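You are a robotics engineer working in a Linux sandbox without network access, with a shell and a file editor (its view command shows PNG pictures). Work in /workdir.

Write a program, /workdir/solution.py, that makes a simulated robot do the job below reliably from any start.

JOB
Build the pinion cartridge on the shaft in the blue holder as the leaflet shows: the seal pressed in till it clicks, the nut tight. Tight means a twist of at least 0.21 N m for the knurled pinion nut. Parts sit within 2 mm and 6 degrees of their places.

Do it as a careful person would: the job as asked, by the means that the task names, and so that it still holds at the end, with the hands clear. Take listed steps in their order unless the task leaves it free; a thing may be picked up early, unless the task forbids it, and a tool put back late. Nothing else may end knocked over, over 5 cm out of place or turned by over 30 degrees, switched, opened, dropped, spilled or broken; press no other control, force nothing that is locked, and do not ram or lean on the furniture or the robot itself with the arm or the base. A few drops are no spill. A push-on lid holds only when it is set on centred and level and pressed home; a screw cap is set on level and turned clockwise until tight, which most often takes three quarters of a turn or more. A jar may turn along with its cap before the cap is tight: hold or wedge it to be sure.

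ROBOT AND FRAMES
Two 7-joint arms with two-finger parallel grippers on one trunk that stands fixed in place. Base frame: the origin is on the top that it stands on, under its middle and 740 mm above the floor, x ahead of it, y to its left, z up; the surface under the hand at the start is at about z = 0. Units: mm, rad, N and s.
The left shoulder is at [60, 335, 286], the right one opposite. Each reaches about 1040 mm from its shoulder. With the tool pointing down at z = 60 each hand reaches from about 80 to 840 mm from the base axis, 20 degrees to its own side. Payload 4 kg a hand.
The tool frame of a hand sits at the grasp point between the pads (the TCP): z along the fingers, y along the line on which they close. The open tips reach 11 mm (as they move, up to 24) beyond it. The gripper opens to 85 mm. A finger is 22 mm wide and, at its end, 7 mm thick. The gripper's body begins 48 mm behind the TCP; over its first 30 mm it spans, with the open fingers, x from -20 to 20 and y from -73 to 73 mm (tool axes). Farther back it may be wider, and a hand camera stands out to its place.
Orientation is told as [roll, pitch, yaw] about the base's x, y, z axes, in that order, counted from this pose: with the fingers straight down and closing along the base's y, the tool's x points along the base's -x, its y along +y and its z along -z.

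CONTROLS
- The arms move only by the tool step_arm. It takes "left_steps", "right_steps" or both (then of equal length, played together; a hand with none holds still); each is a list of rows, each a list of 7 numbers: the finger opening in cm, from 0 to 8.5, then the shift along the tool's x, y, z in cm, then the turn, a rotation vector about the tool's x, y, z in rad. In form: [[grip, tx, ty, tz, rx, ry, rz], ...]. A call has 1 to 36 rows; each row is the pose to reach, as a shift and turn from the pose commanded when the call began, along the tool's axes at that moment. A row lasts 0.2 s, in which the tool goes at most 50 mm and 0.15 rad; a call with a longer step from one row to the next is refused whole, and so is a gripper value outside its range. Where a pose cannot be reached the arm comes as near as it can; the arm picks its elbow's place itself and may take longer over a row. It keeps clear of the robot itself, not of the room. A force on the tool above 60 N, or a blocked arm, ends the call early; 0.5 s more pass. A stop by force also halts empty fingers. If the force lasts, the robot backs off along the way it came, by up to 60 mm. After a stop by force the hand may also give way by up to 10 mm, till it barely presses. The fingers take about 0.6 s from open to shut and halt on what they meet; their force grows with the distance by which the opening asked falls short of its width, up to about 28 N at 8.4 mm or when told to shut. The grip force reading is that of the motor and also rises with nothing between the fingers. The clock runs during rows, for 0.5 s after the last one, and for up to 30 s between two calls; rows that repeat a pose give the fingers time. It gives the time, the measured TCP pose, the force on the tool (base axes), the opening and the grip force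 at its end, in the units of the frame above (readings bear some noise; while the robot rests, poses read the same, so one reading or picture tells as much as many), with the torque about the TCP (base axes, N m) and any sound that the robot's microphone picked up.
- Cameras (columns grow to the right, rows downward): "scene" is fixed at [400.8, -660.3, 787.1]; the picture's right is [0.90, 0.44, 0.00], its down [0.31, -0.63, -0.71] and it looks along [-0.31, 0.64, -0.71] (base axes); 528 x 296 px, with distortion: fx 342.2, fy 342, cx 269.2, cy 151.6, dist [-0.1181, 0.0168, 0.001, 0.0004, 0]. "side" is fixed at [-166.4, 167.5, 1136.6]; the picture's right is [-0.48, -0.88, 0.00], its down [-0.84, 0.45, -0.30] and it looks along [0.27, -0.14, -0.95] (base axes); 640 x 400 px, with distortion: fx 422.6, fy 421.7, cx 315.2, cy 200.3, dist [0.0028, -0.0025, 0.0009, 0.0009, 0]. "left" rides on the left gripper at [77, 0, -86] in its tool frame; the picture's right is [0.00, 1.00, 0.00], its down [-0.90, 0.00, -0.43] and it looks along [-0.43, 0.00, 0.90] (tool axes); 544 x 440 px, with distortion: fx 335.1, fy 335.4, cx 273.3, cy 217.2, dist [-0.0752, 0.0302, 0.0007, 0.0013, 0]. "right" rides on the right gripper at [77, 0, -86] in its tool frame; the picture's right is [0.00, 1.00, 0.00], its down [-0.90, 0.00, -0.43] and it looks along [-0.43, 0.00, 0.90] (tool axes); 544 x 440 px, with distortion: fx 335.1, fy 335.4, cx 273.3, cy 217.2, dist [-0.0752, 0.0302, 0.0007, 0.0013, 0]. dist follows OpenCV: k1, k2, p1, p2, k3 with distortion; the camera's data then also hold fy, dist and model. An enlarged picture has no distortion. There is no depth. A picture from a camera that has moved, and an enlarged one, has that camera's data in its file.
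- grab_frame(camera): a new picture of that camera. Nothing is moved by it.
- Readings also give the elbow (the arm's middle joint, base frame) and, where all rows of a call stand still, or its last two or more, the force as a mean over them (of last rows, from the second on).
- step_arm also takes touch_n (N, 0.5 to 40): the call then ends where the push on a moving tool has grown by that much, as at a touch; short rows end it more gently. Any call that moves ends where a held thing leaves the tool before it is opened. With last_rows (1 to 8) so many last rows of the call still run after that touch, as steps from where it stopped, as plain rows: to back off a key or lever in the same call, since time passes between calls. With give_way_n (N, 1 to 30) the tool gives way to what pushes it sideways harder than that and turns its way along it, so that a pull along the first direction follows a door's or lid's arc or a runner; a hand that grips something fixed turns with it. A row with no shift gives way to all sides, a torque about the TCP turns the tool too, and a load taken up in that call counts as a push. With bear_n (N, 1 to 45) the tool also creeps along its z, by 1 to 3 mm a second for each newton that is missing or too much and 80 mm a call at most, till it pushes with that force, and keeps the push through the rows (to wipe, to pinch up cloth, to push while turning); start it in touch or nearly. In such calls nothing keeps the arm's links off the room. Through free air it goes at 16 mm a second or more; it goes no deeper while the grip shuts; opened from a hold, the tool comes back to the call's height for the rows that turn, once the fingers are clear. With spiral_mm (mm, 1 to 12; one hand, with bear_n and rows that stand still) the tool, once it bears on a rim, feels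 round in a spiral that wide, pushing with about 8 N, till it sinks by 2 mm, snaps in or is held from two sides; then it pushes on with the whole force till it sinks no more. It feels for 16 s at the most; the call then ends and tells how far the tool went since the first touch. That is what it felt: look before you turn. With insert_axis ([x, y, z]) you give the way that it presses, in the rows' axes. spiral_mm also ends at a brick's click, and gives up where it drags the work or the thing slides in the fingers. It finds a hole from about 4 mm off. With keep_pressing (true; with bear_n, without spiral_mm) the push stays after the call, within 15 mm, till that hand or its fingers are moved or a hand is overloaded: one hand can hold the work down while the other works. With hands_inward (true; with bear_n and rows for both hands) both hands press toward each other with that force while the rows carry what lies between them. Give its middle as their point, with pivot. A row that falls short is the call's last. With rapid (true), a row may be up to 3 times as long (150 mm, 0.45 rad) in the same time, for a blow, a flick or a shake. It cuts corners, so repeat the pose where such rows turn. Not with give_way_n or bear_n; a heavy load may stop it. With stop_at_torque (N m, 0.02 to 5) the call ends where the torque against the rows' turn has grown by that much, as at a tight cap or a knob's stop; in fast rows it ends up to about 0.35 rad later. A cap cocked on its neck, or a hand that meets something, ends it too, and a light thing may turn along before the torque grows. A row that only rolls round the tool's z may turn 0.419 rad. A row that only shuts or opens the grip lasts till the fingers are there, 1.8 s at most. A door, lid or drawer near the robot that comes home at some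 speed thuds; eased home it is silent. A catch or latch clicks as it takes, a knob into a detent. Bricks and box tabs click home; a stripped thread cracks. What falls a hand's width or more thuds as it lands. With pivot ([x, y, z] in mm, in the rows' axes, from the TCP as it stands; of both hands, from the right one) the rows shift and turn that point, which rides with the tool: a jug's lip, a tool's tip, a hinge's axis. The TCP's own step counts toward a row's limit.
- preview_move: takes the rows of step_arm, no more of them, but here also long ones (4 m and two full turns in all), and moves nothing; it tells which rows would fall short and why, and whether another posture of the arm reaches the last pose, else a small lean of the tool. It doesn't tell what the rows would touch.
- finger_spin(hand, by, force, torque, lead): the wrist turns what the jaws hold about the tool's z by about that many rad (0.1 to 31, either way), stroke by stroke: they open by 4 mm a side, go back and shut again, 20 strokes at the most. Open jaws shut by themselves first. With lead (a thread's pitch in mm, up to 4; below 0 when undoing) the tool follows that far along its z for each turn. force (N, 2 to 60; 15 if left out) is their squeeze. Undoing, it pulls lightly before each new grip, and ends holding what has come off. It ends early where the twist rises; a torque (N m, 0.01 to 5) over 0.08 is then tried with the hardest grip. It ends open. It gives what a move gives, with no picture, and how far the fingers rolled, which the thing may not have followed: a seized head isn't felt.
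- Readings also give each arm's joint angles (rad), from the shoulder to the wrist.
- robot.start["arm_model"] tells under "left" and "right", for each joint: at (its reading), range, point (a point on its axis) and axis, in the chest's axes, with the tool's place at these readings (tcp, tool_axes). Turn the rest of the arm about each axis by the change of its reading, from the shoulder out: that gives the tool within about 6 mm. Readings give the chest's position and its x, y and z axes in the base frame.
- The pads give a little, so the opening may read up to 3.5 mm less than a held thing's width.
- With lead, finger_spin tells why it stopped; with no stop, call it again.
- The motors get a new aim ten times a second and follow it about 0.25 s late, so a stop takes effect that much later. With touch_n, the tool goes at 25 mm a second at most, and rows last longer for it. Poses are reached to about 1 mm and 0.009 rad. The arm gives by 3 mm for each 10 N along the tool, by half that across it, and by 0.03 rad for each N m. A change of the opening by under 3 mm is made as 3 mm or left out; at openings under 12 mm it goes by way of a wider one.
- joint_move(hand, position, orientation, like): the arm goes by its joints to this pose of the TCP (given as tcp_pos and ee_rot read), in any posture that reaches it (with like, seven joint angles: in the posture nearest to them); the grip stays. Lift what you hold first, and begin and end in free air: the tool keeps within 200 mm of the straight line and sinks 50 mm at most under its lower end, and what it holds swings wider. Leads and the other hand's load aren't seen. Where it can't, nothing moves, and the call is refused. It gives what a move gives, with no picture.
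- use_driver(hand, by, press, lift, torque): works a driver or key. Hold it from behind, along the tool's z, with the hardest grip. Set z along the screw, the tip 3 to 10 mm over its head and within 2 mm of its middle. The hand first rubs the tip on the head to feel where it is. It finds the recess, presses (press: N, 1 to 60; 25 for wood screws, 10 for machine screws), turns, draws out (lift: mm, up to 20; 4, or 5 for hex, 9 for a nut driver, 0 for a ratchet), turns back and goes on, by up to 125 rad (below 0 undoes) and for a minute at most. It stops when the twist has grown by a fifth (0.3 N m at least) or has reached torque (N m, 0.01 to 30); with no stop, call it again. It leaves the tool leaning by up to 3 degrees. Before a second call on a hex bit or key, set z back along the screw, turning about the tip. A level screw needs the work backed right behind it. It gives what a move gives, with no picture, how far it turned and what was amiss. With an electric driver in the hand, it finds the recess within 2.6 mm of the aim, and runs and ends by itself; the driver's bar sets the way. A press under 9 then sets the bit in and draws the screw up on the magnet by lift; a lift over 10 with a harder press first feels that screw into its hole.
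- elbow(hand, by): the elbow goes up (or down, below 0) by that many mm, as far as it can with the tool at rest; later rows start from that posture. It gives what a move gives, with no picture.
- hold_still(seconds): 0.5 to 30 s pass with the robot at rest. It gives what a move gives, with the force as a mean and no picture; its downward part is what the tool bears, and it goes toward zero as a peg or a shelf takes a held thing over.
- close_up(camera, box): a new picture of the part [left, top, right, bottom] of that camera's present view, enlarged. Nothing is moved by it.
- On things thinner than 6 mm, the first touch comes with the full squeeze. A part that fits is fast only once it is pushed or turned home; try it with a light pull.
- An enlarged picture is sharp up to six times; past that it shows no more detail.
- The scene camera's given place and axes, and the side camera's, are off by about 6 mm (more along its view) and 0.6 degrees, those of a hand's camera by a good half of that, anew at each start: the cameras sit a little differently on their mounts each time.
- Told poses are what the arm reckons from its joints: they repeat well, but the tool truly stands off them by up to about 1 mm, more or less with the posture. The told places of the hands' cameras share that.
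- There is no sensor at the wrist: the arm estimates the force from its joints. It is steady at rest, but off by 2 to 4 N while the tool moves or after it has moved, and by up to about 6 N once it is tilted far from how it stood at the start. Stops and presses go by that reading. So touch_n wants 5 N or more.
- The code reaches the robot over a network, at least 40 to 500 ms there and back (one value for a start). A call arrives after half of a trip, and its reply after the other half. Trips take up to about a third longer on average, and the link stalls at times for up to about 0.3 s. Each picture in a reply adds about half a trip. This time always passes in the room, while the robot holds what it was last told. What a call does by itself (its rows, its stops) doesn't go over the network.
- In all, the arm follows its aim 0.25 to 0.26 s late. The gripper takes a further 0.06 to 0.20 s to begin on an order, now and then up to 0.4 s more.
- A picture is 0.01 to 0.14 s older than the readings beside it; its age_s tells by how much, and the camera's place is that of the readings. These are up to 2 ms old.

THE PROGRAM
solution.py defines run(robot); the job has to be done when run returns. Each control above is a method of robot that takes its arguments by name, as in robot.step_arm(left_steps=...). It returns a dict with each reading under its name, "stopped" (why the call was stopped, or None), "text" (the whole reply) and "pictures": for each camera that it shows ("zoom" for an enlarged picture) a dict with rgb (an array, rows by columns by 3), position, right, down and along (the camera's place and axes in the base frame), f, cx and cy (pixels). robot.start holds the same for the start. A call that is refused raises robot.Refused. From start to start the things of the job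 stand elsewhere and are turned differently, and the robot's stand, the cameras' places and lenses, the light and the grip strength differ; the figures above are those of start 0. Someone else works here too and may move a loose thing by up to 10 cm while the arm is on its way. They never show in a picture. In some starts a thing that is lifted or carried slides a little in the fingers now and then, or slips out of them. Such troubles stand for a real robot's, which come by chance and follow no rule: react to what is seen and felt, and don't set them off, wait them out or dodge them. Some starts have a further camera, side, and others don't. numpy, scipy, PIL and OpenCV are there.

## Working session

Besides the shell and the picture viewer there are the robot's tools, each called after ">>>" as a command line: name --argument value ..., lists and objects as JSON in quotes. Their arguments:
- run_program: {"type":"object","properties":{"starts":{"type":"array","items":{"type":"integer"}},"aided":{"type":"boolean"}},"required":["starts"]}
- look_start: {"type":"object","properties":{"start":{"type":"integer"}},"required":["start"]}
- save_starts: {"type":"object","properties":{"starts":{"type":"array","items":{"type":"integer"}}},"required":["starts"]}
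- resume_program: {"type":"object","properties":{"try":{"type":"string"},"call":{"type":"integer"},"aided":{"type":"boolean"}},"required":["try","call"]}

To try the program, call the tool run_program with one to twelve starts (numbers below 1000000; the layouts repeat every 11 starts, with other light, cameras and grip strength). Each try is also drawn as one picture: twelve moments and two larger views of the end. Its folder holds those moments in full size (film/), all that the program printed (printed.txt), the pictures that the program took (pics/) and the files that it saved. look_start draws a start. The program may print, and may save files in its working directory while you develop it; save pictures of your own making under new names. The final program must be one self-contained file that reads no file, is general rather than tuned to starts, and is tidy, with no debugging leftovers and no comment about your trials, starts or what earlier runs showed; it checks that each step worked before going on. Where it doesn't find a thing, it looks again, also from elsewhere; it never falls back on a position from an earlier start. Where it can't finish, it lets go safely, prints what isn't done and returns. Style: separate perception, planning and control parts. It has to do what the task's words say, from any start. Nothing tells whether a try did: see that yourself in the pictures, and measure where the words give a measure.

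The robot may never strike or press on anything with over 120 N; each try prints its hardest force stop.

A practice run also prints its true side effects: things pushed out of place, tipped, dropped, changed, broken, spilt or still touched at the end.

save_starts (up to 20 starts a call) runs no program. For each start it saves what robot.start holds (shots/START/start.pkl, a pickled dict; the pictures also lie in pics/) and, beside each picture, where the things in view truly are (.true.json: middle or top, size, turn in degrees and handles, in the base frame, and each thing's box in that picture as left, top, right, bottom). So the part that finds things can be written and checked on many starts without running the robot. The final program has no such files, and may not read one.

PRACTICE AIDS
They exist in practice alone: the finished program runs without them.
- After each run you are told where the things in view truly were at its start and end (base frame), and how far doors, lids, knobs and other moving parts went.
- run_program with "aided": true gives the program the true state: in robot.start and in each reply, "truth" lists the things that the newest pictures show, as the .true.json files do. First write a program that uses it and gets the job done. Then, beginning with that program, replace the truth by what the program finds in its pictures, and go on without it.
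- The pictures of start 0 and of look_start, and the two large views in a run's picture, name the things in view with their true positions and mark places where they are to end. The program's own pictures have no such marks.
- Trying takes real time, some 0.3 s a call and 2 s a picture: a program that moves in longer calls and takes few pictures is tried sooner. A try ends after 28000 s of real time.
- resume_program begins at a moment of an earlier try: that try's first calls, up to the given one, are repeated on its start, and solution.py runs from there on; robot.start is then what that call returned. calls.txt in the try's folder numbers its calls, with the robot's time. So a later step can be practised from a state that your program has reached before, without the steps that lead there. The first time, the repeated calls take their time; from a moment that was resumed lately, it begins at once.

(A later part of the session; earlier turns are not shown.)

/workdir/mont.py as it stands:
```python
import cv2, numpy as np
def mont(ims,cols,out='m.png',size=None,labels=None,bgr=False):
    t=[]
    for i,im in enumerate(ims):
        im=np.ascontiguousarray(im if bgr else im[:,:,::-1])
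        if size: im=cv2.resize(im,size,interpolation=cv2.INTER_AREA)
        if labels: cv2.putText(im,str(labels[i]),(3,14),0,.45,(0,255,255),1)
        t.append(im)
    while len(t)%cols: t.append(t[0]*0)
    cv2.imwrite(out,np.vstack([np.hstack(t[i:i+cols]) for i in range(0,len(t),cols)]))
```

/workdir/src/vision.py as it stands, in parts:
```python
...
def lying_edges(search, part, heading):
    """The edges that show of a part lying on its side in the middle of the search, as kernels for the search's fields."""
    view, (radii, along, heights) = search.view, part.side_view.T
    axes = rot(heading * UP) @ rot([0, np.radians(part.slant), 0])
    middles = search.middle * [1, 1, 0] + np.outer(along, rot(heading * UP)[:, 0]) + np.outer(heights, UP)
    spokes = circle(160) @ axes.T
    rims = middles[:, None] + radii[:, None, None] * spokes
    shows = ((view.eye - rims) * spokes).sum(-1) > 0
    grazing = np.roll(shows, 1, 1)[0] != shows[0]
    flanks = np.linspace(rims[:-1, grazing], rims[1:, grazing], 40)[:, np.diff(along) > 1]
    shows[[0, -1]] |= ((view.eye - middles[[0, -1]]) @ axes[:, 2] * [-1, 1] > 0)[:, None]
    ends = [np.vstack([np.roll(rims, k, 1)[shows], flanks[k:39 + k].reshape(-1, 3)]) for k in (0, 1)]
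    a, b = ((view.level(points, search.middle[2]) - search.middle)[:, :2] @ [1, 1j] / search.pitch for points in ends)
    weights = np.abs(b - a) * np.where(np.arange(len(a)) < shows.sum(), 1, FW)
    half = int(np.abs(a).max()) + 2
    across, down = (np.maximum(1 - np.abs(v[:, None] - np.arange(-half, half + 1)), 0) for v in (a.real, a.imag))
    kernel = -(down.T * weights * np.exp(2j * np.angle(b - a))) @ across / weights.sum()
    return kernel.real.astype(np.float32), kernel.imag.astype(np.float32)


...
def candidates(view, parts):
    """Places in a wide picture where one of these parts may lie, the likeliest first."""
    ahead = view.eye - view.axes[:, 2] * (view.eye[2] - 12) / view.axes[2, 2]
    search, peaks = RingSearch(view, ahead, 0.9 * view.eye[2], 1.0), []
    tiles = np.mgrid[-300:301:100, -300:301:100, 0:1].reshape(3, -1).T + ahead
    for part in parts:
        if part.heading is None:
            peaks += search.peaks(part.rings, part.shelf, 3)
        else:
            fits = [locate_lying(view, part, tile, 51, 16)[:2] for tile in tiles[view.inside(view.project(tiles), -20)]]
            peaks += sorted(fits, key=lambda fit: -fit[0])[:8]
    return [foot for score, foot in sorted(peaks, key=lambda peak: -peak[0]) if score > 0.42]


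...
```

```bash
cd /workdir && cat src/plan.py src/kin.py src/exp18.py build.py
```

```text
from dataclasses import dataclass, replace
from scipy.sparse.csgraph import dijkstra
from kin import *

# Balls (x, y, z, radius) in the tool frame that enclose the wrist, the gripper's body and its cameras.
HAND_BALLS = np.array([
    (0, 0, -310, 52), (0, 0, -265, 46), (0, 0, -220, 45), (0, 0, -175, 45), (0, 0, -135, 42),
    (0, 0, -105, 38), (0, 0, -72, 24), (64, -30, -148, 24), (64, 0, -148, 26), (64, 30, -148, 24),
    (85, 0, -97, 21), (58, 0, -112, 14), (-40, 0, -100, 30)], float)
# The trunk as upright posts (x, y, radius, bottom, top) and its leaning mast as balls.
TRUNK_POSTS = np.array([(0, 0, 52, 0, 65), (0, 0, 34, 0, 104), (44, 0, 30, 76, 104), (-42, 0, 30, 76, 104),
                        (-85, 0, 38, 76, 120)], float)
# The column under each shoulder; the robot keeps a wider berth of its front.
COLUMN_POSTS = np.array([(0, 0, 48, 0, 290), (8, 0, 51, 0, 290)], float)
MAST_BALLS = np.vstack([np.linspace((0, 0, 110, 27), (-161, 0, 715, 30), 20), (-114, 0, 818, 95)])
CAMERA_PLACE = np.array([77., 0., -86.])
CAMERA_PITCH = np.radians(25.5)
PAD_HALF_WIDTH = 11.0
NO_POSTS = np.zeros((0, 5))


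def tip_reach(opening):
    """How far the finger tips stand out beyond the TCP at this opening."""
    return np.interp(opening, [20, 30, 40, 50, 60, 70, 85], [24.1, 23.6, 22.5, 21.0, 19.0, 16.2, 11.0])


def hand_balls(opening, load=None):
    """The hand with its fingers at this opening, and a load (radius, depth below the tips) if any."""
    half, tip = opening / 2, tip_reach(opening)
    finger = np.array([(0, 26 + half / 2, -62, 24), (0, half + 13, tip - 46, 19)] + [
        (x, half + y, tip - z, r) for x, y, z, r in
        ((-5, 5, 20, 9), (5, 5, 20, 9), (-6.5, 3.5, 6, 6), (6.5, 3.5, 6, 6))])
    balls = [HAND_BALLS, finger, finger * [1, -1, 1, 1]]
    if load is not None:
        radius, depth = load
        balls.append([((radius - 8) * np.cos(a), (radius - 8) * np.sin(a), tip + depth - 6, 10)
                      for a in np.arange(10) * np.pi / 5])
    return np.vstack(balls)


def parked(roll):
    """Postures with the hand well above the bench, facing all ways."""
    shapes = ((0.15, 1.65, 1.34), (-0.1, 1.45, 1.79), (0.35, 1.3, 1.49), (-0.15, 0.9, 1.9), (0.15, 0.4, 0.5))
    return np.array([(turn, a, 0, b, 0, c, np.clip(roll, -2.6, 2.6))
                     for turn in np.radians(np.arange(-160, 161, 20)) for a, b, c in shapes])


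def post_gap(points, posts):
    """Distance of points (..., 3) from each upright post."""
    across = np.hypot(points[..., None, 0] - posts[:, 0], points[..., None, 1] - posts[:, 1]) - posts[:, 2]
    along = np.maximum(posts[:, 3] - points[..., None, 2], points[..., None, 2] - posts[:, 4])
    return np.hypot(np.maximum(across, 0), np.maximum(along, 0)) + np.minimum(np.maximum(across, along), 0)


def ball_gap(points, balls):
    square = (points ** 2).sum(-1)[..., None] - 2 * points @ balls[:, :3].T + (balls[:, :3] ** 2).sum(1)
    return np.sqrt(np.maximum(square, 0)) - balls[:, 3]


@dataclass
class Stance:
    """A way for one hand to do something: the tool's place and axes and the arm's posture at each waypoint."""
    hand: str
    yaw: float
    lean: float
    points: np.ndarray
    turns: np.ndarray
    postures: np.ndarray
    cost: float


class Planner:
    """Chooses postures and joint paths that keep clear of the robot, the work and the room."""

    def __init__(self, start):
        self.arms = {h: Kinematics(start['arm_model'][h], start['chest position']) for h in HANDS}
        self.posture = {h: np.array(start[h + '_joint angles']) for h in HANDS}
        self.fixed_posts = np.vstack([TRUNK_POSTS] + [
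            COLUMN_POSTS + (*kin.shoulder[:2], 0, 0, 0) for kin in self.arms.values()])
        self.random = np.random.default_rng(0)
        self.things = NO_POSTS
        self.tower = NO_POSTS
        self.whim = 0.0          # weight of chance in the choice of stances, raised to try a step another way
        self.missed = []         # postures to which no way was found
        self.floor = 140.0
        self.strip = np.array([0., 300.])
        self.room = np.array([[-60., -450.], [480., 450.]])
        for hand in HANDS:
            centres, radii = self.balls(hand, self.posture[hand], hand_balls(85))
            self.allow(centres[0, :, :2] - radii[:, None] - 30)
            self.allow(centres[0, :, :2] + radii[:, None] + 30)

    def allow(self, points):
        """Widen the floor area within which the arms may move."""
        points = np.vstack([self.room, points])
        self.room = np.array([points.min(0), points.max(0)])

    def balls(self, hand, q, shape):
        places, _, tcp, axes = self.arms[hand].forward(q)
        share = np.linspace(0, 1, 7)[:, None]
        upper = places[:, 1, None] + share * (places[:, 3] - places[:, 1])[:, None]
        fore = places[:, 3, None] + share[1:-1] * (places[:, 5] - places[:, 3])[:, None]
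        tool = tcp[:, None] + shape[:, :3] @ axes.transpose(0, 2, 1)
        radii = np.concatenate([[56, 52, 47, 47, 47, 47, 56, 50, 45, 45, 45, 48], shape[:, 3]])
        return np.concatenate([upper, fore, tool], 1), radii

    def body(self, hand, q):
        centres, radii = self.balls(hand, q, hand_balls(85))
        return np.column_stack([centres.reshape(-1, 3), np.tile(radii, len(centres))])

    def gap(self, hand, q, shape, posts, others=None, table=False):
        """Least clearance of each posture; others are further balls, such as the other arm."""
        centres, radii = self.balls(hand, q, shape)
        other = self.arms[HANDS[hand == 'left']]
        balls = np.vstack([MAST_BALLS, (*other.shoulder, 58)] + ([] if others is None else [others]))
        gaps = np.minimum(ball_gap(centres, balls).min(-1), (self.room[1] - centres[..., :2]).min(-1))
        gaps = np.minimum(gaps, (centres[..., :2] - self.room[0]).min(-1))
        # The leaflet's stand may rise beyond the parts, on either side of the bench.
        beyond = np.maximum(centres[..., 0] - self.strip[1], self.strip[0] - centres[..., 0])
        gaps = np.minimum(gaps, np.maximum(0.45 * centres[..., 2] - 0.89 * beyond, centres[..., 2] - 270))
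        low = slice(7, None)
        gaps[:, low] = np.minimum(gaps[:, low], post_gap(centres[:, low], np.vstack([self.fixed_posts, posts])).min(-1))
        own = np.linalg.norm(centres[:, 12:, None] - centres[:, None, :5], axis=-1) - radii[:5]
        gaps[:, 12:] = np.minimum(gaps[:, 12:], own.min(-1))
        if table:
            gaps = np.minimum(gaps, centres[..., 2] - self.floor)
        return (gaps - radii).min(1)

    def sees(self, eyes, targets, posts):
        """Whether the lines from the eyes to the targets pass the robot's fixed parts and these posts."""
        line = eyes[:, None] + np.linspace(0, 1, 25)[:, None] * (targets - eyes)[:, None]
        return np.minimum(post_gap(line, np.vstack([self.fixed_posts, posts])).min((1, 2)),
                          ball_gap(line, MAST_BALLS).min((1, 2)))

    def stances(self, hand, yaws, leans, waypoints, shape, posts, penalty=None):
        """Workable stances, cheapest first; waypoints(axes, leans) gives the TCP's places and the tool's axes."""
        kin = self.arms[hand]
        yaws, leans = (a.ravel() for a in np.meshgrid(yaws, leans))
        axes = rot(yaws[:, None] * UP) @ TOOL_DOWN @ rot(leans[:, None] * [0, 1, 0])
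        points, turns = waypoints(axes[:, None], leans[:, None])
        turns = np.broadcast_to(turns, points.shape + (3,))
        extra = self.whim * self.random.random(len(yaws)) + (0 if penalty is None else penalty(leans))
        pick, swivel, wrist = (a.ravel() for a in np.meshgrid(
            np.arange(len(yaws)), np.radians([0, -20, 20, -45, 45]), [0, 1]))
        reach = np.linalg.norm(points - kin.hand * turns[..., 2] - kin.shoulder, axis=-1)
        within = ((reach > 235) & (reach < kin.upper + kin.fore + 5)).all(1)[pick]
        if not within.any():
            return []
        pick, swivel = pick[within], swivel[within]
        q = kin.seeds(points[pick, 0], turns[pick, 0], swivel, wrist[within])
        keep = kin.slack(q) > -0.03
        pick, q, cost = pick[keep], q[keep, None], (extra[pick] + 1.2 * np.abs(swivel))[keep]
        gap = np.full(len(pick), np.inf)
        for k in range(points.shape[1]):
            if not len(pick):
                return []
            step, miss = kin.solve(q[:, -1], points[pick, k], turns[pick, k], 6)
            gap = np.minimum(gap, self.gap(hand, step, shape, posts))
            keep = (miss < 0.5) & (kin.slack(step) > 0.03) & (step[:, 3] > 0.25) & (gap > 2)
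            q = np.concatenate([q, step[:, None]], 1)[keep]
            pick, cost, gap = pick[keep], cost[keep], gap[keep]
        q = q[:, 1:]
        cost = (cost + 8 * np.maximum(0.25 - kin.slack(q).min(1), 0) + 4 * np.maximum(0.7 - q[:, :, 3].min(1), 0)
                + 3 * np.maximum(1 - gap / 20, 0) ** 2 + 2 * np.maximum(0.25 - np.abs(q[:, :, 1::4]).min((1, 2)), 0)
                + 0.7 * (q[:, 0, 5] < 0))
        return [Stance(hand, yaws[pick[i]], leans[pick[i]], points[pick[i]], turns[pick[i]], q[i], cost[i])
                for i in np.argsort(cost)]

    @staticmethod
    def travel(a, b):
        change = np.abs(np.asarray(a) - b)
        return 0.3 * change.max(-1) + 0.15 * change.sum(-1)

    def misses(self, stance):
        return sum(np.abs(stance.postures[0] - posture).max() < 0.2 for posture in self.missed)

    def effort(self, stance):
        """The stance's own cost together with that of the way to it."""
        return stance.cost + 0.35 * self.travel(stance.postures[0], self.posture[stance.hand]) + 6 * self.misses(stance)

    def route(self, hand, goal, shape, posts):
        """Postures whose straight joins lead clear from the present posture to the goal, or None."""
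        kin, start = self.arms[hand], self.posture[hand]
        idle = HANDS[hand == 'left']
        others = self.body(idle, self.posture[idle])

        def gap(q):
            return self.gap(hand, q, shape, posts, others, table=True)
        ends = np.array([start, goal])
        end_gaps = gap(ends)

        def passes(a, b, margin):
            line = np.linspace(a, b, int(np.abs(a - b).max() / 0.04) + 2)
            away = np.abs(line[:, None] - ends).max(-1)
            return (gap(line) >= np.minimum(margin, (end_gaps - 3 + 60 * away).min(1))).all()
        _, _, tcp, axes = kin.forward(ends)
        raised = np.vstack([kin.solve(ends, tcp + rise * UP, axes, 6)[0] for rise in (50, 110, 200)])
        for margin, count in ((25, 0), (25, 150), (12, 500)):
            drawn = start + self.random.random((count, 1)) * (goal - start)
            drawn += self.random.normal(0, 1, (count, 7)) * self.random.uniform(0.1, 0.7, (count, 1))
            nodes = np.vstack([raised, drawn, parked(ends[:, 6].mean())[:count]])
            nodes = np.vstack([ends, nodes[(kin.slack(nodes) > 0.06) & (nodes[:, 3] > 0.25) & (gap(nodes) > margin)]])
            lengths, checked = self.travel(nodes[:, None], nodes) + 0.2, set()
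            for _ in range(400):
                total, before = dijkstra(lengths, indices=0, return_predecessors=True)
                if np.isinf(total[1]):
                    break
                chain = [1]
                while chain[0]:
                    chain.insert(0, before[chain[0]])
                for a, b in zip(chain, chain[1:]):
                    if (a, b) not in checked and not passes(nodes[a], nodes[b], margin):
                        lengths[a, b] = lengths[b, a] = np.inf
                        break
                    checked.add((a, b))
                else:
                    return self.split(hand, nodes[chain])
        return None

    def split(self, hand, nodes):
        """Cut the joins until the tool stays near the straight line between the ends of each."""
        legs = []
        for a, b in zip(nodes, nodes[1:]):
            tcp = self.arms[hand].forward(np.linspace(a, b, 11))[2]
            bulge = np.linalg.norm(tcp - np.linspace(tcp[0], tcp[-1], 11), axis=1).max()
            direct = bulge < 140 and tcp[:, 2].min() > min(tcp[0, 2], tcp[-1, 2]) - 30
            legs += [b] if direct else self.split(hand, [a, (a + b) / 2, b])
        return legs

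    def rests(self, hand, busy):
        """Resting postures of a hand that leave room for the other arm's postures, best first."""
        others = self.body(HANDS[hand == 'left'], busy)
        now = self.posture[hand]
        q = np.vstack([now, parked(now[6])])
        centres, radii = self.balls(hand, q, hand_balls(85))
        apart = (ball_gap(centres[:, 2:], others).min(-1) - radii[2:]).min(1)
        clear = self.gap(hand, q, hand_balls(85), np.vstack([self.things, self.tower]), table=True)
        clear[0] = np.inf
        inward = np.maximum(1 - centres[:, -1, 1] / self.arms[hand].shoulder[1], 0)
        cost = self.travel(q, now) + 6 * np.maximum(1 - apart / 110, 0) ** 2
        cost[1:] += 0.5 + inward[1:] + (centres[1:, -1, 2] > 800)
        return [q[i] for i in np.argsort(cost) if apart[i] > 12 and clear[i] > 20]
import numpy as np
from scipy.spatial.transform import Rotation
HANDS = ('left', 'right')
UP = np.array([0., 0., 1.])
TOOL_DOWN = np.diag([-1., 1., -1.])


def rot(vector):
    return Rotation.from_rotvec(vector).as_matrix()


def rotvec(matrix):
    return Rotation.from_matrix(matrix).as_rotvec()


def from_rpy(angles):
    return Rotation.from_euler('xyz', angles).as_matrix() @ TOOL_DOWN


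def to_rpy(axes):
    return Rotation.from_matrix(axes @ TOOL_DOWN.T).as_euler('xyz')


def tool_axes(yaw, lean=0.0):
    """Fingers down, leaning about their closing line; a positive lean lifts the camera's side."""
    return rot([0, 0, yaw]) @ TOOL_DOWN @ rot([0, lean, 0])


def wrap(angle, period=2 * np.pi):
    return (angle + period / 2) % period - period / 2


def unit(vector):
    return vector / np.linalg.norm(vector, axis=-1, keepdims=True)


class Kinematics:
    """One arm as a product of turns about its joint axes; all methods take batches."""

    def __init__(self, model, chest):
        turn, shift = np.eye(3), np.array(chest, float)
        points, axes = [], []
        for axis, point, reading in zip(model['axis'], model['point'], model['at']):
            axis, point = unit(np.array(axis)), np.array(point)
            points.append(turn @ point + shift)
            axes.append(turn @ axis)
            back = rot(-reading * axis)
            shift, turn = shift + turn @ (point - back @ point), turn @ back
        self.points, self.axes = np.array(points), np.array(axes)
        self.tcp = turn @ model['tcp'] + shift
        self.tool = Rotation.from_matrix(turn @ np.array(model['tool_axes']).T).as_matrix()
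        self.low, self.high = np.array(model['range']).T
        self.signs = np.sign(self.axes.sum(1))
        self.cross = np.array([np.cross(np.eye(3), axis) for axis in self.axes])
        self.shoulder = np.append(self.points[0, :2], self.points[1, 2])
        self.upper, self.fore = np.diff(self.points[1::2, 2])
        self.hand = self.tcp[2] - self.points[5, 2]

    def forward(self, q):
        """Joint places (n, 7, 3), joint axes (n, 7, 3), TCP (n, 3) and tool axes (n, 3, 3)."""
        q = np.atleast_2d(q)
        turn, shift = np.tile(np.eye(3), (len(q), 1, 1)), np.zeros((len(q), 3))
        places, axes = np.empty((2, len(q), 7, 3))
        for j, (point, cross) in enumerate(zip(self.points, self.cross)):
            places[:, j], axes[:, j] = turn @ point + shift, turn @ self.axes[j]
            angle = q[:, j, None, None]
            turn = turn @ (np.eye(3) + np.sin(angle) * cross + (1 - np.cos(angle)) * (cross @ cross))
            shift = places[:, j] - turn @ point
        return places, axes, turn @ self.tcp + shift, turn @ self.tool

    def solve(self, q, tcp, axes, rounds=4):
        """Postures near q for the poses given, and how many mm each one misses by."""
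        q = np.array(np.atleast_2d(q))
        for done in range(rounds + 1):
            places, joint_axes, at, turned = self.forward(q)
            twist = np.cross(turned, axes + 0 * turned, axis=1).sum(2) / 2
            error = np.concatenate([tcp - at, 300 * twist], 1)
            if done == rounds:
                return q, np.linalg.norm(error, axis=1)
            jac = np.concatenate([np.cross(joint_axes, at[:, None] - places), 300 * joint_axes], 2)
            gram = jac.transpose(0, 2, 1) @ jac + 25 * np.eye(6)
            q += np.clip((jac @ np.linalg.solve(gram, error[..., None]))[..., 0], -0.4, 0.4)

    def seeds(self, tcp, axes, swivel, flip_wrist):
        """Closed-form postures that leave out the small sideways offsets of the links."""
        reach = tcp - self.hand * axes[:, :, 2] - self.shoulder
        length = np.clip(np.linalg.norm(reach, axis=1), 150, self.upper + self.fore - 0.5)
        along = unit(reach)
        side = unit(np.cross(UP, along))
        out = np.cos(swivel)[:, None] * np.cross(along, side) + np.sin(swivel)[:, None] * side
        lift = np.arccos((self.upper ** 2 + length ** 2 - self.fore ** 2) / (2 * self.upper * length))
        bend = np.arccos((length ** 2 - self.upper ** 2 - self.fore ** 2) / (2 * self.upper * self.fore))
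        z = np.cos(lift)[:, None] * along + np.sin(lift)[:, None] * out
        y = np.cross(out, along)
        upper = np.stack([np.cross(y, z), y, z], 2)
        wrist = (upper @ rot(bend[:, None] * [0, 1, 0])).transpose(0, 2, 1) @ axes @ self.tool.T

        def zyz(m, flip):
            sign = 1 - 2 * flip
            return [np.arctan2(sign * m[:, 1, 2], sign * m[:, 0, 2]), sign * np.arccos(np.clip(m[:, 2, 2], -1, 1)),
                    np.arctan2(sign * m[:, 2, 1], -sign * m[:, 2, 0])]
        return np.stack(zyz(upper, 0) + [bend] + zyz(wrist, flip_wrist), 1) * self.signs

    def slack(self, q):
        """Angle left to the nearest joint limit."""
        return np.minimum(q - self.low, self.high - q).min(-1)
def tip(job, robot, lying, foot):
    bench = job.bench
    bench.note(lying, foot)
    stances = job.tactics.carry(lying, foot, job.scout.mounts)
    arm, _ = job.pick(lying, stances)
    log('   held', arm.width, np.degrees(arm.lean))
    job.tip_up(arm)
    x = arm.axes[:, 1]
    return np.arctan2(-x[0], x[1])



def true_of(job, robot, part):
    arm = job.scout.next_outlook(np.array([job.bench.last_places[part] + 10 * UP]), np.ones(1))
    job.scout.look(arm)
    return robot.truth[NAMES[part]]


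def lay(job, robot, part, how):
    bench = job.bench
    first = replace(part, hold=max(np.mean(part.band) - 6, 2.5), leans=(-45,), turn=90 if how != 'far' else 112, bite=2.5)
    if part is LARGE_CONE:
        first = replace(part, leans=(-30,), turn=112)
    yaw = tip(job, robot, first, bench.places[part])
    if how == 'inv':
        t = true_of(job, robot, part)
        way = np.array([np.cos(yaw), np.sin(yaw), 0])
        foot = np.array(t['centre']) * [1, 1, 0] + (np.mean(part.band) - part.height / 2) * way
        tip(job, robot, replace(part.on_its_side(), heading=yaw + np.pi, turn=85), foot)


def run(robot):
    robot = spy(robot)
    job = Job(robot)
    resume(job, robot, list(job.steps()))
    bench = job.bench
    for part, how in CASES:
        try:
            lay(job, robot, part, how)
        except Trouble as e:
            log('TROUBLE laying', part.name, e)
            job.empty_hands()
        bench.dropped.add(part)
        log('CASE', part.name, how, robot.n)

        def step():
            arm, _ = job.fetch(part)
            job.set_down(arm, bench.last_places[part])
        ok = job.persist('recover', step)
        t = robot.truth[NAMES[part]]
        log('RESULT', part.name, how, ok, robot.n, t['centre'], t['tilt'])
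        bench.dropped.discard(part)


ATTEMPTS = 3
CASES = [(NUT, 'inv'), (SLEEVE, 'side'), (FLANGE, 'far'), (SMALL_CUP, 'inv'), (LARGE_CUP, 'side'), (CAGE, 'side'), (CAGE, 'inv')]
"""python3 build.py [dbg [checkpoint]]"""
import sys,re
def build(dbg=False,resume=None,extra=()):
    names='kin parts plan bench tactics control vision'.split()+['dbg']*dbg+['scout','job']+list(extra)
    imports=[];body=[]
    for n in names:
        t=open(f'src/{n}.py').read()
        rest=[]
        for l in t.split('\n'):
            if re.match(r'from (kin|plan|control|parts|vision|scout|job|dbg|bench|tactics) import',l): continue
            if l.endswith('# dbg') and not dbg: continue
            if re.match(r'(import|from) \S+',l):
                if l not in imports: imports.append(l)
            else: rest.append(l)
        body.append('\n'.join(rest).strip('\n'))
    t='\n'.join(imports)+'\n\n'+'\n\n\n'.join(body)+'\n'
    return t.replace('RESUME = None','RESUME = %r'%resume) if resume else t
if __name__=='__main__':
    a=sys.argv[1:]
    open('solution.py','w').write(build(bool(a),a[1] if len(a)>1 and a[1] else None,a[2:]))
```

```bash
cd /workdir && sed -i 's/shows.sum(), 1, FW)/shows.sum(), 1, 3)/; s/key=lambda fit: -fit\[0\])\[:8\]/key=lambda fit: -fit[0])[:10]/' src/vision.py && grep -n "shows.sum()\|\[:10\]" src/vision.py && cat src/dbg.py && python3 build.py dbg /workdir/runs/035_start129/ck_2.pk exp18 && python3 -c "import solution" && cat lg.py mr.py
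```

```text
166:    weights = np.abs(b - a) * np.where(np.arange(len(a)) < shows.sum(), 1, 3)
313:            peaks += sorted(fits, key=lambda fit: -fit[0])[:10]
import pickle
import time
import re
import os
import sys
from control import *
LOG = open('log.txt', 'a', buffering=1)
RESUME = None
NAMES = dict(zip(LEAFLET_ORDER, ['brass depth shim', 'large bearing cone', 'large bearing cup', 'black spacer sleeve', 'red bearing cage', 'small bearing cup', 'small bearing cone', 'black oil slinger', 'green oil seal', 'splined drive flange', 'pinion washer', 'knurled pinion nut']))


def log(*a):
    print(*[np.round(x, 3 if x.size == 6 else 2).tolist() if isinstance(x, np.ndarray) else (round(float(x), 3) if isinstance(x, (float, np.floating)) else x) for x in a], file=LOG)


def caller_tag():
    f, names, part = sys._getframe(2), [], None
    while f:
        if f.f_code.co_name not in ('picture', 'look'):
            names.append(f.f_code.co_name)
        if part is None and f.f_code.co_name != 'scan' and isinstance(f.f_locals.get('part'), Part):
            part = f.f_locals['part']
        f = f.f_back
    return names[0] + (' ' + part.name if part else '')


class Spy:
    """Logs every call."""
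    def __init__(self, robot):
        self.r, self.start, self.Refused, self.truth, self.n, self.last = robot, robot.start, robot.Refused, {}, 0, robot.start
        self.note(robot.start)

    def note(self, r):
        for t in r.get('truth') or []:
            self.truth[t['name']] = t

    def __getattr__(self, name):
        def f(**k):
            self.n += 1
            try:
                r = getattr(self.r, name)(**k)
            except self.Refused as e:
                log(self.n, name, 'REFUSED', e)
                raise
            self.note(r)
            if 'left_tcp_pos' in r:
                self.last = r
                h = k.get('hand') or ('left' if 'left_steps' in k else 'right')
                o = {a: b for a, b in k.items() if not a.endswith('_steps') and a not in ('hand', 'position', 'orientation', 'like')}
                snd = [l for l in r['text'].split('\n') if not re.match(r'(left|right|time_s|chest|truth)', l)]
                log('  ', self.n, name, h, o or '', 't', r['time_s'], r[h + '_tcp_pos'], r[h + '_ee_rot'], 'F', r[h + '_ft_force'], 'w', r[h + '_gripper_width'], r[h + '_grip_force'], ' | '.join(snd)[:400])
            else:
                tag = caller_tag()
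                for cam, p in r.get('pictures', {}).items():
                    p = dict(p, tag=tag, camera=k['camera'], truth=r.get('truth'), reading={a: b for a, b in self.last.items() if a.startswith(('left', 'right', 'time'))})
                    p['rgb'] = None
                    pickle.dump(p, open(f'v{self.n:03d}.pkl', 'wb'))
                    t = [t for t in r.get('truth') or [] for q, n in NAMES.items() if n == t['name'] and tag.endswith(' ' + q.name)]
                    log('  ', self.n, name, k, tag)
                    if t:
                        log('    truth', self.n, [t[0][a] for a in ('centre', 'yaw', 'tilt', 'foot_top_z')])
            return r
        return f


def spy(robot):
    if RESUME:
        ck = pickle.load(open(RESUME, 'rb'))
        robot.start = {**ck['start'], **{k: v for k, v in robot.start.items() if k != 'pictures'}}
    return Spy(robot)


def checkpoint(job, robot, steps):
    b = job.bench
    named = lambda d: {p.name: f for p, f in d.items()}
    k = 16 - len(steps)
    pickle.dump(dict(n=robot.n, left=len(steps) - 1, start=robot.start, tip=b.tip, mouth=b.mouth, phase=b.phase, hy=b.holder_yaw, places=named(b.places), first=named(b.first_places), last=named(b.last_places), fitted=[p.name for p in b.fitted], mounts=job.scout.mounts, room=job.planner.room, strip=job.planner.strip), open(f'ck_{k}.pk', 'wb'))
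    log('===== DONE', steps[0][0], 'ck', k, 'call', robot.n, 't', robot.last['time_s'], 'cpu', round(time.process_time()))


def resume(job, robot, steps):
    if not RESUME:
        return steps
    ck, b, pl = pickle.load(open(RESUME, 'rb')), job.bench, job.planner
    robot.n = ck['n']
    by = {p.name: p for p in LEAFLET_ORDER}
    b.tip, b.phase, b.holder_yaw = ck['tip'], ck['phase'], ck['hy']
    b.places, b.first_places, b.last_places = ({by[n]: f for n, f in ck[k].items()} for k in ('places', 'first', 'last'))
    b.mouth = ck.get('mouth', b.mouth)
    b.fitted = [by[n] for n in ck['fitted']]
    job.scout.mounts, pl.room, pl.strip, pl.floor = ck['mounts'], ck['room'], ck['strip'], 0
    b.update()
    return steps[-ck['left']:]


def nut_truth(job):
    r = job.scout.robot
    if not r.truth:
        return ''
    r.grab_frame(camera=min(job.arms.values(), key=lambda a: np.linalg.norm(a.tcp - job.bench.tip)).hand)
    return [r.truth[n][k] for n, k in ((NAMES[NUT], 'yaw'), (NAMES[NUT], 'foot_top_z'), ('pinion shaft', 'yaw'))]
import sys,re,glob
r,_,s=sys.argv[1].partition('_'); f=glob.glob('runs/%03d_start%s/log.txt'%(int(r),s or '*'))[0]; a=sys.argv[2] if len(sys.argv)>2 else ''; b=sys.argv[3] if len(sys.argv)>3 and sys.argv[3] else 'ZZZZ'; calls=len(sys.argv)>4
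on=False
for l in open(f):
    if not on and re.search(a,l): on=True
    elif on and re.search(b,l): break
    if on and (calls or not l.startswith('  ')) and not re.search('hold_still|close_up|grab_frame',l):
        l=re.sub(r'(\.\d\d\d)\d+',r'\1',l.rstrip()); l=re.sub(r'; the commanded pose.*?(\||$)','',l).replace('step_arm ','').replace(', ',',').replace('the force on the tool changed by as much as was asked','touch')
        print(l[:330])
import re,sys,glob,pickle,os
from mont import *
def rundir(run):
    a,_,b=str(run).partition('_')
    return glob.glob('runs/%03d_start%s'%(int(a),b or '*'))[0]
def load_run(run):
    run=rundir(run)
    out={}
    num=lambda f:int(re.search(r'\d+',os.path.basename(f)).group())
    pics=sorted([g for g in glob.glob(run+'/pics/*.png') if num(g)>0],key=num); vs=sorted(glob.glob(run+'/v*.pkl'),key=num)
    for f,g in zip(vs[::-1],pics[::-1]):
        p=pickle.load(open(f,'rb')); p['rgb']=cv2.imread(g)[:,:,::-1].copy(); out[num(f)]=p
    out=dict(sorted(out.items()))
    return out
if __name__=='__main__':
    o=load_run(sys.argv[1]); pat=sys.argv[2] if len(sys.argv)>2 else ''
    import re
    o={n:p for n,p in o.items() if re.search(pat,'%d %s'%(n,p['tag']))}
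    cols=int(sys.argv[3]) if len(sys.argv)>3 else 4; w=int(sys.argv[4]) if len(sys.argv)>4 else 408
    mont([p['rgb'] for p in o.values()],cols,size=(w,int(w*440/544)),labels=['%d %s'%(n,p['tag']) for n,p in o.items()])
```

>>> resume_program --try "035_start129" --call 72 --aided true

```text
start 129: the program ran to its end; ended at 1819 s after 757 calls; force stops 0; side effects: none; picture: runs/045_start129/film.png
truly, at the start (base frame, mm): brass depth shim middle [294.0, -203.0, 16.0], turned 86.0 degrees; large bearing cone middle [284.0, 15.0, 8.0], turned 93.0 degrees; large bearing cup middle [185.0, -135.0, 7.0], turned 78.0 degrees; black spacer sleeve middle [277.0, -264.0, 11.0], turned 100.0 degrees; red bearing cage middle [20.0, -148.0, 30.0], turned 107.0 degrees; small bearing cup middle [113.0, 160.0, 6.0], turned 115.0 degrees; small bearing cone middle [181.0, 285.0, 8.0], turned 121.0 degrees; black oil slinger middle [298.0, -142.0, 16.0], turned 86.0 degrees; splined drive flange middle [14.0, 99.0, 13.0], turned 56.0 degrees; pinion washer middle [302.0, -84.0, 17.0], turned 86.0 degrees; green oil seal middle [231.0, 89.0, 6.0], turned 88.0 degrees; knurled pinion nut middle [315.0, 205.0, 8.0], turned 98.0 degrees; shim board middle [298.0, -142.0, 8.0], turned 86.0 degrees; pinion shaft middle [120.0, 30.0, 70.0], turned 90.0 degrees
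truly, at the end (base frame, mm): brass depth shim middle [120.0, 30.0, 39.0], turned -88.0 degrees; large bearing cone middle [284.0, 15.0, 8.0], turned 93.0 degrees; large bearing cup middle [202.0, -124.0, 7.0], turned 172.0 degrees; black spacer sleeve middle [123.0, -73.0, 11.0], turned 167.0 degrees; red bearing cage middle [-71.0, -99.0, 35.0], turned -16.0 degrees; small bearing cup middle [106.0, 182.0, 6.0], turned 162.0 degrees; small bearing cone middle [181.0, 285.0, 8.0], turned 121.0 degrees; black oil slinger middle [298.0, -142.0, 16.0], turned 86.0 degrees; splined drive flange middle [17.0, 96.0, 13.0], turned 50.0 degrees; pinion washer middle [302.0, -84.0, 17.0], turned 86.0 degrees; green oil seal middle [231.0, 89.0, 6.0], turned 88.0 degrees; knurled pinion nut middle [278.0, 205.0, 8.0], turned 104.0 degrees; pinion shaft middle [120.0, 30.0, 70.0], turned 90.0 degrees; pinion leaflet middle [-204.0, 23.0, 133.0], turned 94.0 degrees; shim board middle [298.0, -142.0, 8.0], turned 86.0 degrees
Trying to recover: it is no longer where it was.
Trying to recover: the bearing cage slipped out of the fingers.
Trying to recover: the bearing cage slipped out of the fingers.
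Trying to recover: the bearing cage slipped out of the fingers.
Trying to recover: it could not be laid so that a hand can take it.
```

```bash
cd /workdir && grep -E "CASE|RESULT|TROUBLE|examined|settle|recognise|RELAY|held" runs/045_start129/log.txt | cut -c1-200
```

```text
   held 31.8 -45.0
settle -1.222 0.785 0.419 [295.28, 205.25, 0.0]
   held 31.1 0.0
settle -3.142 1.117 0.0 [295.39, 204.52, 0.0]
CASE nut inv 129
recognise [285.83, 213.63, 0.0] washer 0.0 0.683 [0.9900000095367432, 0.9900000095367432] 16.437
recognise [285.83, 213.63, 0.0] nut 0.0 0.913 [0.9200000166893005, 0.9100000262260437] -0.049
recognise [285.83, 213.63, 0.0] nut 112 1.03 [0.9900000095367432, 0.9900000095367432] -4.998
recognise [285.52, 213.23, 0.0] nut 0.0 0.864 [0.7799999713897705, 0.949999988079071] 0.06
recognise [285.52, 213.23, 0.0] nut 112 1.058 [0.9900000095367432, 0.9900000095367432] -1.537
examined 112 None [285.44, 212.9, -1.54] 1.058
settle -3.142 1.117 0.0 [295.39, 204.52, 0.0]
recognise [276.15, 205.82, 0.0] nut 0.0 0.98 [0.9900000095367432, 0.9900000095367432] -1.646
recognise [275.86, 205.47, 0.0] nut 0.0 0.984 [0.9900000095367432, 0.9900000095367432] -0.445
examined 0.0 None [276.43, 204.5, -0.44] 0.984
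RESULT nut inv True 182 [278.0, 205.0, 8.0] 0
   held 31.8 -45.0
settle -0.873 0.785 0.006 [195.39, 179.52, 0.0]
CASE spacer sleeve side 196
recognise [188.81, 180.83, 0.0] spacer sleeve 75 0.776 [0.8199999928474426] 0.0
recognise [187.49, 179.51, 0.0] spacer sleeve 75 0.795 [0.8299999833106995] 0.0
examined 75 2.304 [188.81, 181.49, 0.0] 0.795
settle -0.349 1.117 2.789 [120.39, -70.48, 0.0]
recognise [384.5, 193.22, 0.0] spacer sleeve 75 0.559 [0.6000000238418579] 0.0
examined 75 1.571 [378.55, 180.66, 0.0] 0.264
TROUBLE recover it is no longer where it was
recognise [288.78, 479.36, 0.0] spacer sleeve 75 0.501 [0.5400000214576721] 0.0
recognise [461.52, 431.02, 0.0] spacer sleeve 75 0.467 [0.5099999904632568] 0.0
recognise [125.88, -68.3, 0.0] spacer sleeve 0.0 0.714 [0.7300000190734863, 0.7699999809265137] -4.205
recognise [125.88, -68.3, 0.0] spacer sleeve 75 0.684 [0.7200000286102295] 0.0
recognise [122.54, -70.42, 0.0] spacer sleeve 0.0 0.984 [0.9900000095367432, 0.9900000095367432] 0.461
recognise [122.54, -70.42, 0.0] spacer sleeve 75 0.539 [0.5799999833106995] 0.0
examined 0.0 None [123.51, -71.72, 0.46] 0.984
RESULT spacer sleeve side True 265 [123.0, -73.0, 11.0] 180
   held 55.1 -45.0
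TROUBLE laying drive flange no arm can get there
CASE drive flange far 286
recognise [12.38, 91.79, 0.0] drive flange 0.0 0.752 [0.6000000238418579, 0.8999999761581421] 0.021
examined 0.0 None [18.02, 96.23, 0.02] 0.752
RESULT drive flange far True 307 [17.0, 96.0, 13.0] 0
   held 46.6 -45.0
settle 0.0 0.785 0.0 [120.39, 154.52, 0.0]
   held 45.9 0.0
settle -0.175 1.117 0.122 [95.39, 179.52, 0.0]
CASE small bearing cup inv 337
recognise [90.0, 179.78, 0.0] small bearing cup 112 1.067 [0.9900000095367432, 0.9800000190734863] -0.302
recognise [89.84, 180.48, 0.0] small bearing cup 112 1.022 [0.9900000095367432, 0.8999999761581421] 0.477
examined 112 None [89.62, 180.83, 0.48] 1.022
settle 0.175 1.117 0.122 [95.39, 179.52, 0.0]
recognise [106.46, 181.23, 0.0] small bearing cup 0.0 0.991 [0.9900000095367432, 0.9900000095367432] 0.534
recognise [106.76, 182.29, 0.0] small bearing cup 0.0 0.89 [0.8899999856948853, 0.8999999761581421] 0.649
examined 0.0 None [106.16, 182.72, 0.65] 0.89
RESULT small bearing cup inv True 389 [106.0, 182.0, 6.0] 0
   held 52.2 -45.0
settle 1.571 0.785 0.419 [195.39, -145.48, 0.0]
CASE large bearing cup side 405
recognise [192.18, -152.79, 0.0] large bearing cup 75 0.645 [0.6800000071525574] 0.0
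recognise [192.18, -151.9, 0.0] large bearing cup 75 0.553 [0.5899999737739563] 0.0
examined 75 4.712 [191.28, -152.79, 0.0] 0.553
settle -0.349 0.785 0.01 [195.39, -145.48, 0.0]
recognise [191.79, -145.67, 0.0] large bearing cup 112 1.071 [0.9900000095367432, 0.9900000095367432] 0.365
recognise [192.19, -145.1, 0.0] large bearing cup 112 1.032 [0.949999988079071, 0.9599999785423279] 0.334
examined 112 None [193.08, -144.44, 0.33] 1.032
settle 1.396 1.117 1.342 [195.39, -145.48, 0.0]
recognise [202.95, -124.15, 0.0] large bearing cup 0.0 0.989 [0.9900000095367432, 0.9900000095367432] -0.624
recognise [202.49, -123.3, 0.0] large bearing cup 0.0 0.934 [0.9900000095367432, 0.8799999952316284] 0.064
examined 0.0 None [201.37, -123.28, 0.06] 0.934
RESULT large bearing cup side True 483 [202.0, -124.0, 7.0] 0
   held 58.5 -45.0
settle -0.175 0.785 0.0 [20.39, -145.48, 0.0]
CASE bearing cage side 496
recognise [25.49, -133.7, 0.0] bearing cage 75 0.679 [0.7200000286102295] 0.0
recognise [27.16, -133.7, -0.0] bearing cage 75 0.637 [0.6800000071525574] 0.0
examined 75 5.969 [27.16, -135.37, 0.0] 0.637
settle 2.967 -0.785 0.0 [70.39, -170.48, 0.0]
recognise [54.74, -167.16, 0.0] bearing cage 0.0 0.991 [1.0, 1.0] -0.732
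recognise [54.74, -167.16, 0.0] small bearing cup 0.0 0.582 [0.8500000238418579, 0.3400000035762787] -1.912
recognise [54.15, -167.32, 0.0] bearing cage 0.0 0.988 [1.0, 0.9900000095367432] -0.429
examined 0.0 None [53.58, -167.44, -0.43] 0.988
   545 step_arm left  t 1197.2 [50.0, -168.1, 82.8] [-0.004, 0.522, -2.794] F [-2.0, 2.7, 0.6] w 41.1 0.0 stopped in row 6 (left hand): the held thing left the tool; the commanded pose is now the meas
TROUBLE recover the bearing cage slipped out of the fingers
recognise [51.28, -167.21, 0.0] bearing cage 0.0 0.97 [0.9900000095367432, 0.9700000286102295] -1.383
recognise [50.87, -167.53, 0.0] bearing cage 0.0 0.988 [1.0, 0.9900000095367432] -0.349
examined 0.0 None [50.4, -167.95, -0.35] 0.988
RESULT bearing cage side True 575 [51.0, -168.0, 30.0] 0
   held 58.8 -45.0
settle 0.175 0.785 0.858 [70.39, -170.48, 0.0]
   held 58.8 0.0
settle -0.175 1.117 0.242 [70.39, -170.48, 0.0]
CASE bearing cage inv 612
recognise [160.35, -185.29, 0.0] bearing cage 112 0.997 [0.8999999761581421, 0.9399999976158142] 0.392
recognise [160.47, -185.15, 0.0] bearing cage 112 0.949 [0.7799999713897705, 0.9599999785423279] 0.216
examined 112 None [160.92, -184.86, 0.22] 0.949
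settle -0.175 1.117 0.906 [95.39, -170.48, 0.0]
recognise [93.64, -172.94, 0.0] bearing cage 112 0.904 [0.8999999761581421, 0.7599999904632568] 0.417
recognise [94.48, -172.1, 0.0] bearing cage 112 0.965 [0.8199999928474426, 0.9599999785423279] 0.327
examined 112 None [95.18, -171.84, 0.33] 0.965
settle -0.175 1.117 0.906 [95.39, -170.48, 0.0]
recognise [59.71, -165.02, 0.0] bearing cage 75 0.584 [0.6200000047683716] 0.0
recognise [61.38, -165.02, -0.0] bearing cage 75 0.848 [0.8899999856948853] 0.0
examined 75 2.932 [63.05, -163.35, 0.0] 0.848
   678 step_arm left  t 1524.1 [62.9, -163.6, 147.5] [0.0, -0.001, -0.21] F [-2.1, 1.2, -1.4] w 41.1 0.0 heard: thud | stopped in row 12 (left hand): the held thing left the tool; the commanded pose i
TROUBLE recover the bearing cage slipped out of the fingers
recognise [-1.14, -152.19, 0.0] bearing cage 112 0.832 [0.8700000047683716, 0.6399999856948853] 0.65
recognise [-1.78, -151.31, 0.0] bearing cage 112 0.943 [0.7599999904632568, 0.9700000286102295] 0.242
examined 112 None [-0.68, -150.8, 0.24] 0.943
   699 joint_move left  t 1574.0 [16.6, -146.1, 161.5] [1.035, 0.899, 1.136] F [-1.3, -0.5, -3.1] w 64.4 0.0 heard: thud | stopped (left hand): the held thing left the tool; the commanded pose is now 
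TROUBLE recover the bearing cage slipped out of the fingers
recognise [-69.67, -101.21, 0.0] bearing cage 75 0.584 [0.6200000047683716] 0.0
recognise [-69.67, -101.21, 0.0] bearing cage 75 0.692 [0.7300000190734863] 0.0
examined 75 4.503 [-69.67, -99.54, 0.0] 0.692
RELAY None
recognise [-69.67, -99.54, 0.0] bearing cage 75 0.695 [0.7300000190734863] 0.0
recognise [-69.67, -99.54, 0.0] bearing cage 112 0.695 [0.7300000190734863] 0.0
recognise [-69.67, -99.54, 0.0] bearing cage 75 0.695 [0.7300000190734863] 0.0
examined 75 4.503 [-69.67, -99.54, 0.0] 0.695
recognise [-71.11, -101.03, 0.0] bearing cage 75 0.647 [0.6899999976158142] 0.0
recognise [-71.11, -99.37, 0.0] bearing cage 75 0.679 [0.7200000286102295] 0.0
examined 75 4.503 [-69.44, -99.37, 0.0] 0.679
RELAY None
recognise [-69.44, -99.37, 0.0] bearing cage 75 0.695 [0.7300000190734863] 0.0
recognise [-69.44, -99.37, 0.0] bearing cage 112 0.695 [0.7300000190734863] 0.0
recognise [-69.44, -99.37, 0.0] bearing cage 75 0.695 [0.7300000190734863] 0.0
examined 75 4.503 [-69.44, -99.37, 0.0] 0.695
recognise [-71.01, -98.3, 0.0] bearing cage 75 0.575 [0.6200000047683716] 0.0
recognise [-71.01, -98.3, 0.0] bearing cage 75 0.7 [0.7400000095367432] 0.0
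examined 75 4.503 [-71.01, -98.3, 0.0] 0.7
RELAY None
recognise [-71.01, -98.3, 0.0] bearing cage 75 0.672 [0.7099999785423279] 0.0
recognise [-71.01, -98.3, 0.0] bearing cage 112 0.672 [0.7099999785423279] 0.0
recognise [-71.01, -98.3, 0.0] bearing cage 75 0.672 [0.7099999785423279] 0.0
examined 75 4.503 [-69.34, -98.3, 0.0] 0.672
recognise [-71.63, -100.53, 0.0] bearing cage 75 0.746 [0.7900000214576721] 0.0
recognise [-71.63, -100.53, -0.0] bearing cage 75 0.729 [0.7699999809265137] 0.0
examined 75 4.503 [-69.96, -98.86, 0.0] 0.729
RELAY None
recognise [-69.96, -98.86, -0.0] bearing cage 75 0.688 [0.7300000190734863] 0.0
recognise [-69.96, -98.86, -0.0] bearing cage 112 0.688 [0.7300000190734863] 0.0
recognise [-69.96, -98.86, -0.0] bearing cage 75 0.688 [0.7300000190734863] 0.0
examined 75 4.503 [-69.96, -98.86, 0.0] 0.688
recognise [-70.17, -103.66, 0.0] bearing cage 75 0.66 [0.699999988079071] 0.0
recognise [-71.84, -98.66, 0.0] bearing cage 75 0.669 [0.7099999785423279] 0.0
examined 75 4.503 [-70.17, -98.66, 0.0] 0.669
RELAY None
recognise [-70.17, -98.66, 0.0] bearing cage 75 0.688 [0.7300000190734863] 0.0
recognise [-70.17, -98.66, 0.0] bearing cage 112 0.688 [0.7300000190734863] 0.0
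recognise [-70.17, -98.66, 0.0] bearing cage 75 0.688 [0.7300000190734863] 0.0
examined 75 4.503 [-70.17, -98.66, 0.0] 0.688
recognise [-69.63, -101.03, 0.0] bearing cage 75 0.629 [0.6700000166893005] 0.0
recognise [-69.63, -99.36, -0.0] bearing cage 75 0.692 [0.7300000190734863] 0.0
examined 75 4.503 [-69.63, -99.36, 0.0] 0.692
RELAY None
recognise [-69.63, -99.36, -0.0] bearing cage 75 0.692 [0.7300000190734863] 0.0
recognise [-69.63, -99.36, -0.0] bearing cage 112 0.692 [0.7300000190734863] 0.0
recognise [-69.63, -99.36, -0.0] bearing cage 75 0.692 [0.7300000190734863] 0.0
examined 75 4.503 [-69.63, -99.36, 0.0] 0.692
TROUBLE recover it could not be laid so that a hand can take it
RESULT bearing cage inv False 829 [-71.0, -99.0, 35.0] 102
```

```bash
cd /workdir && python3 mr.py 45_129 'examine' 6 300 && grep -n "examine" runs/045_start129/log.txt | grep close_up | awk '{print $2}' | tr '\n' ' '
```

```text
139 165 205 231 249 291 346 373 414 438 465 506 532 557 622 646 671 689 710 713 731 735 756 759 775 780 796 799 816 822 
```

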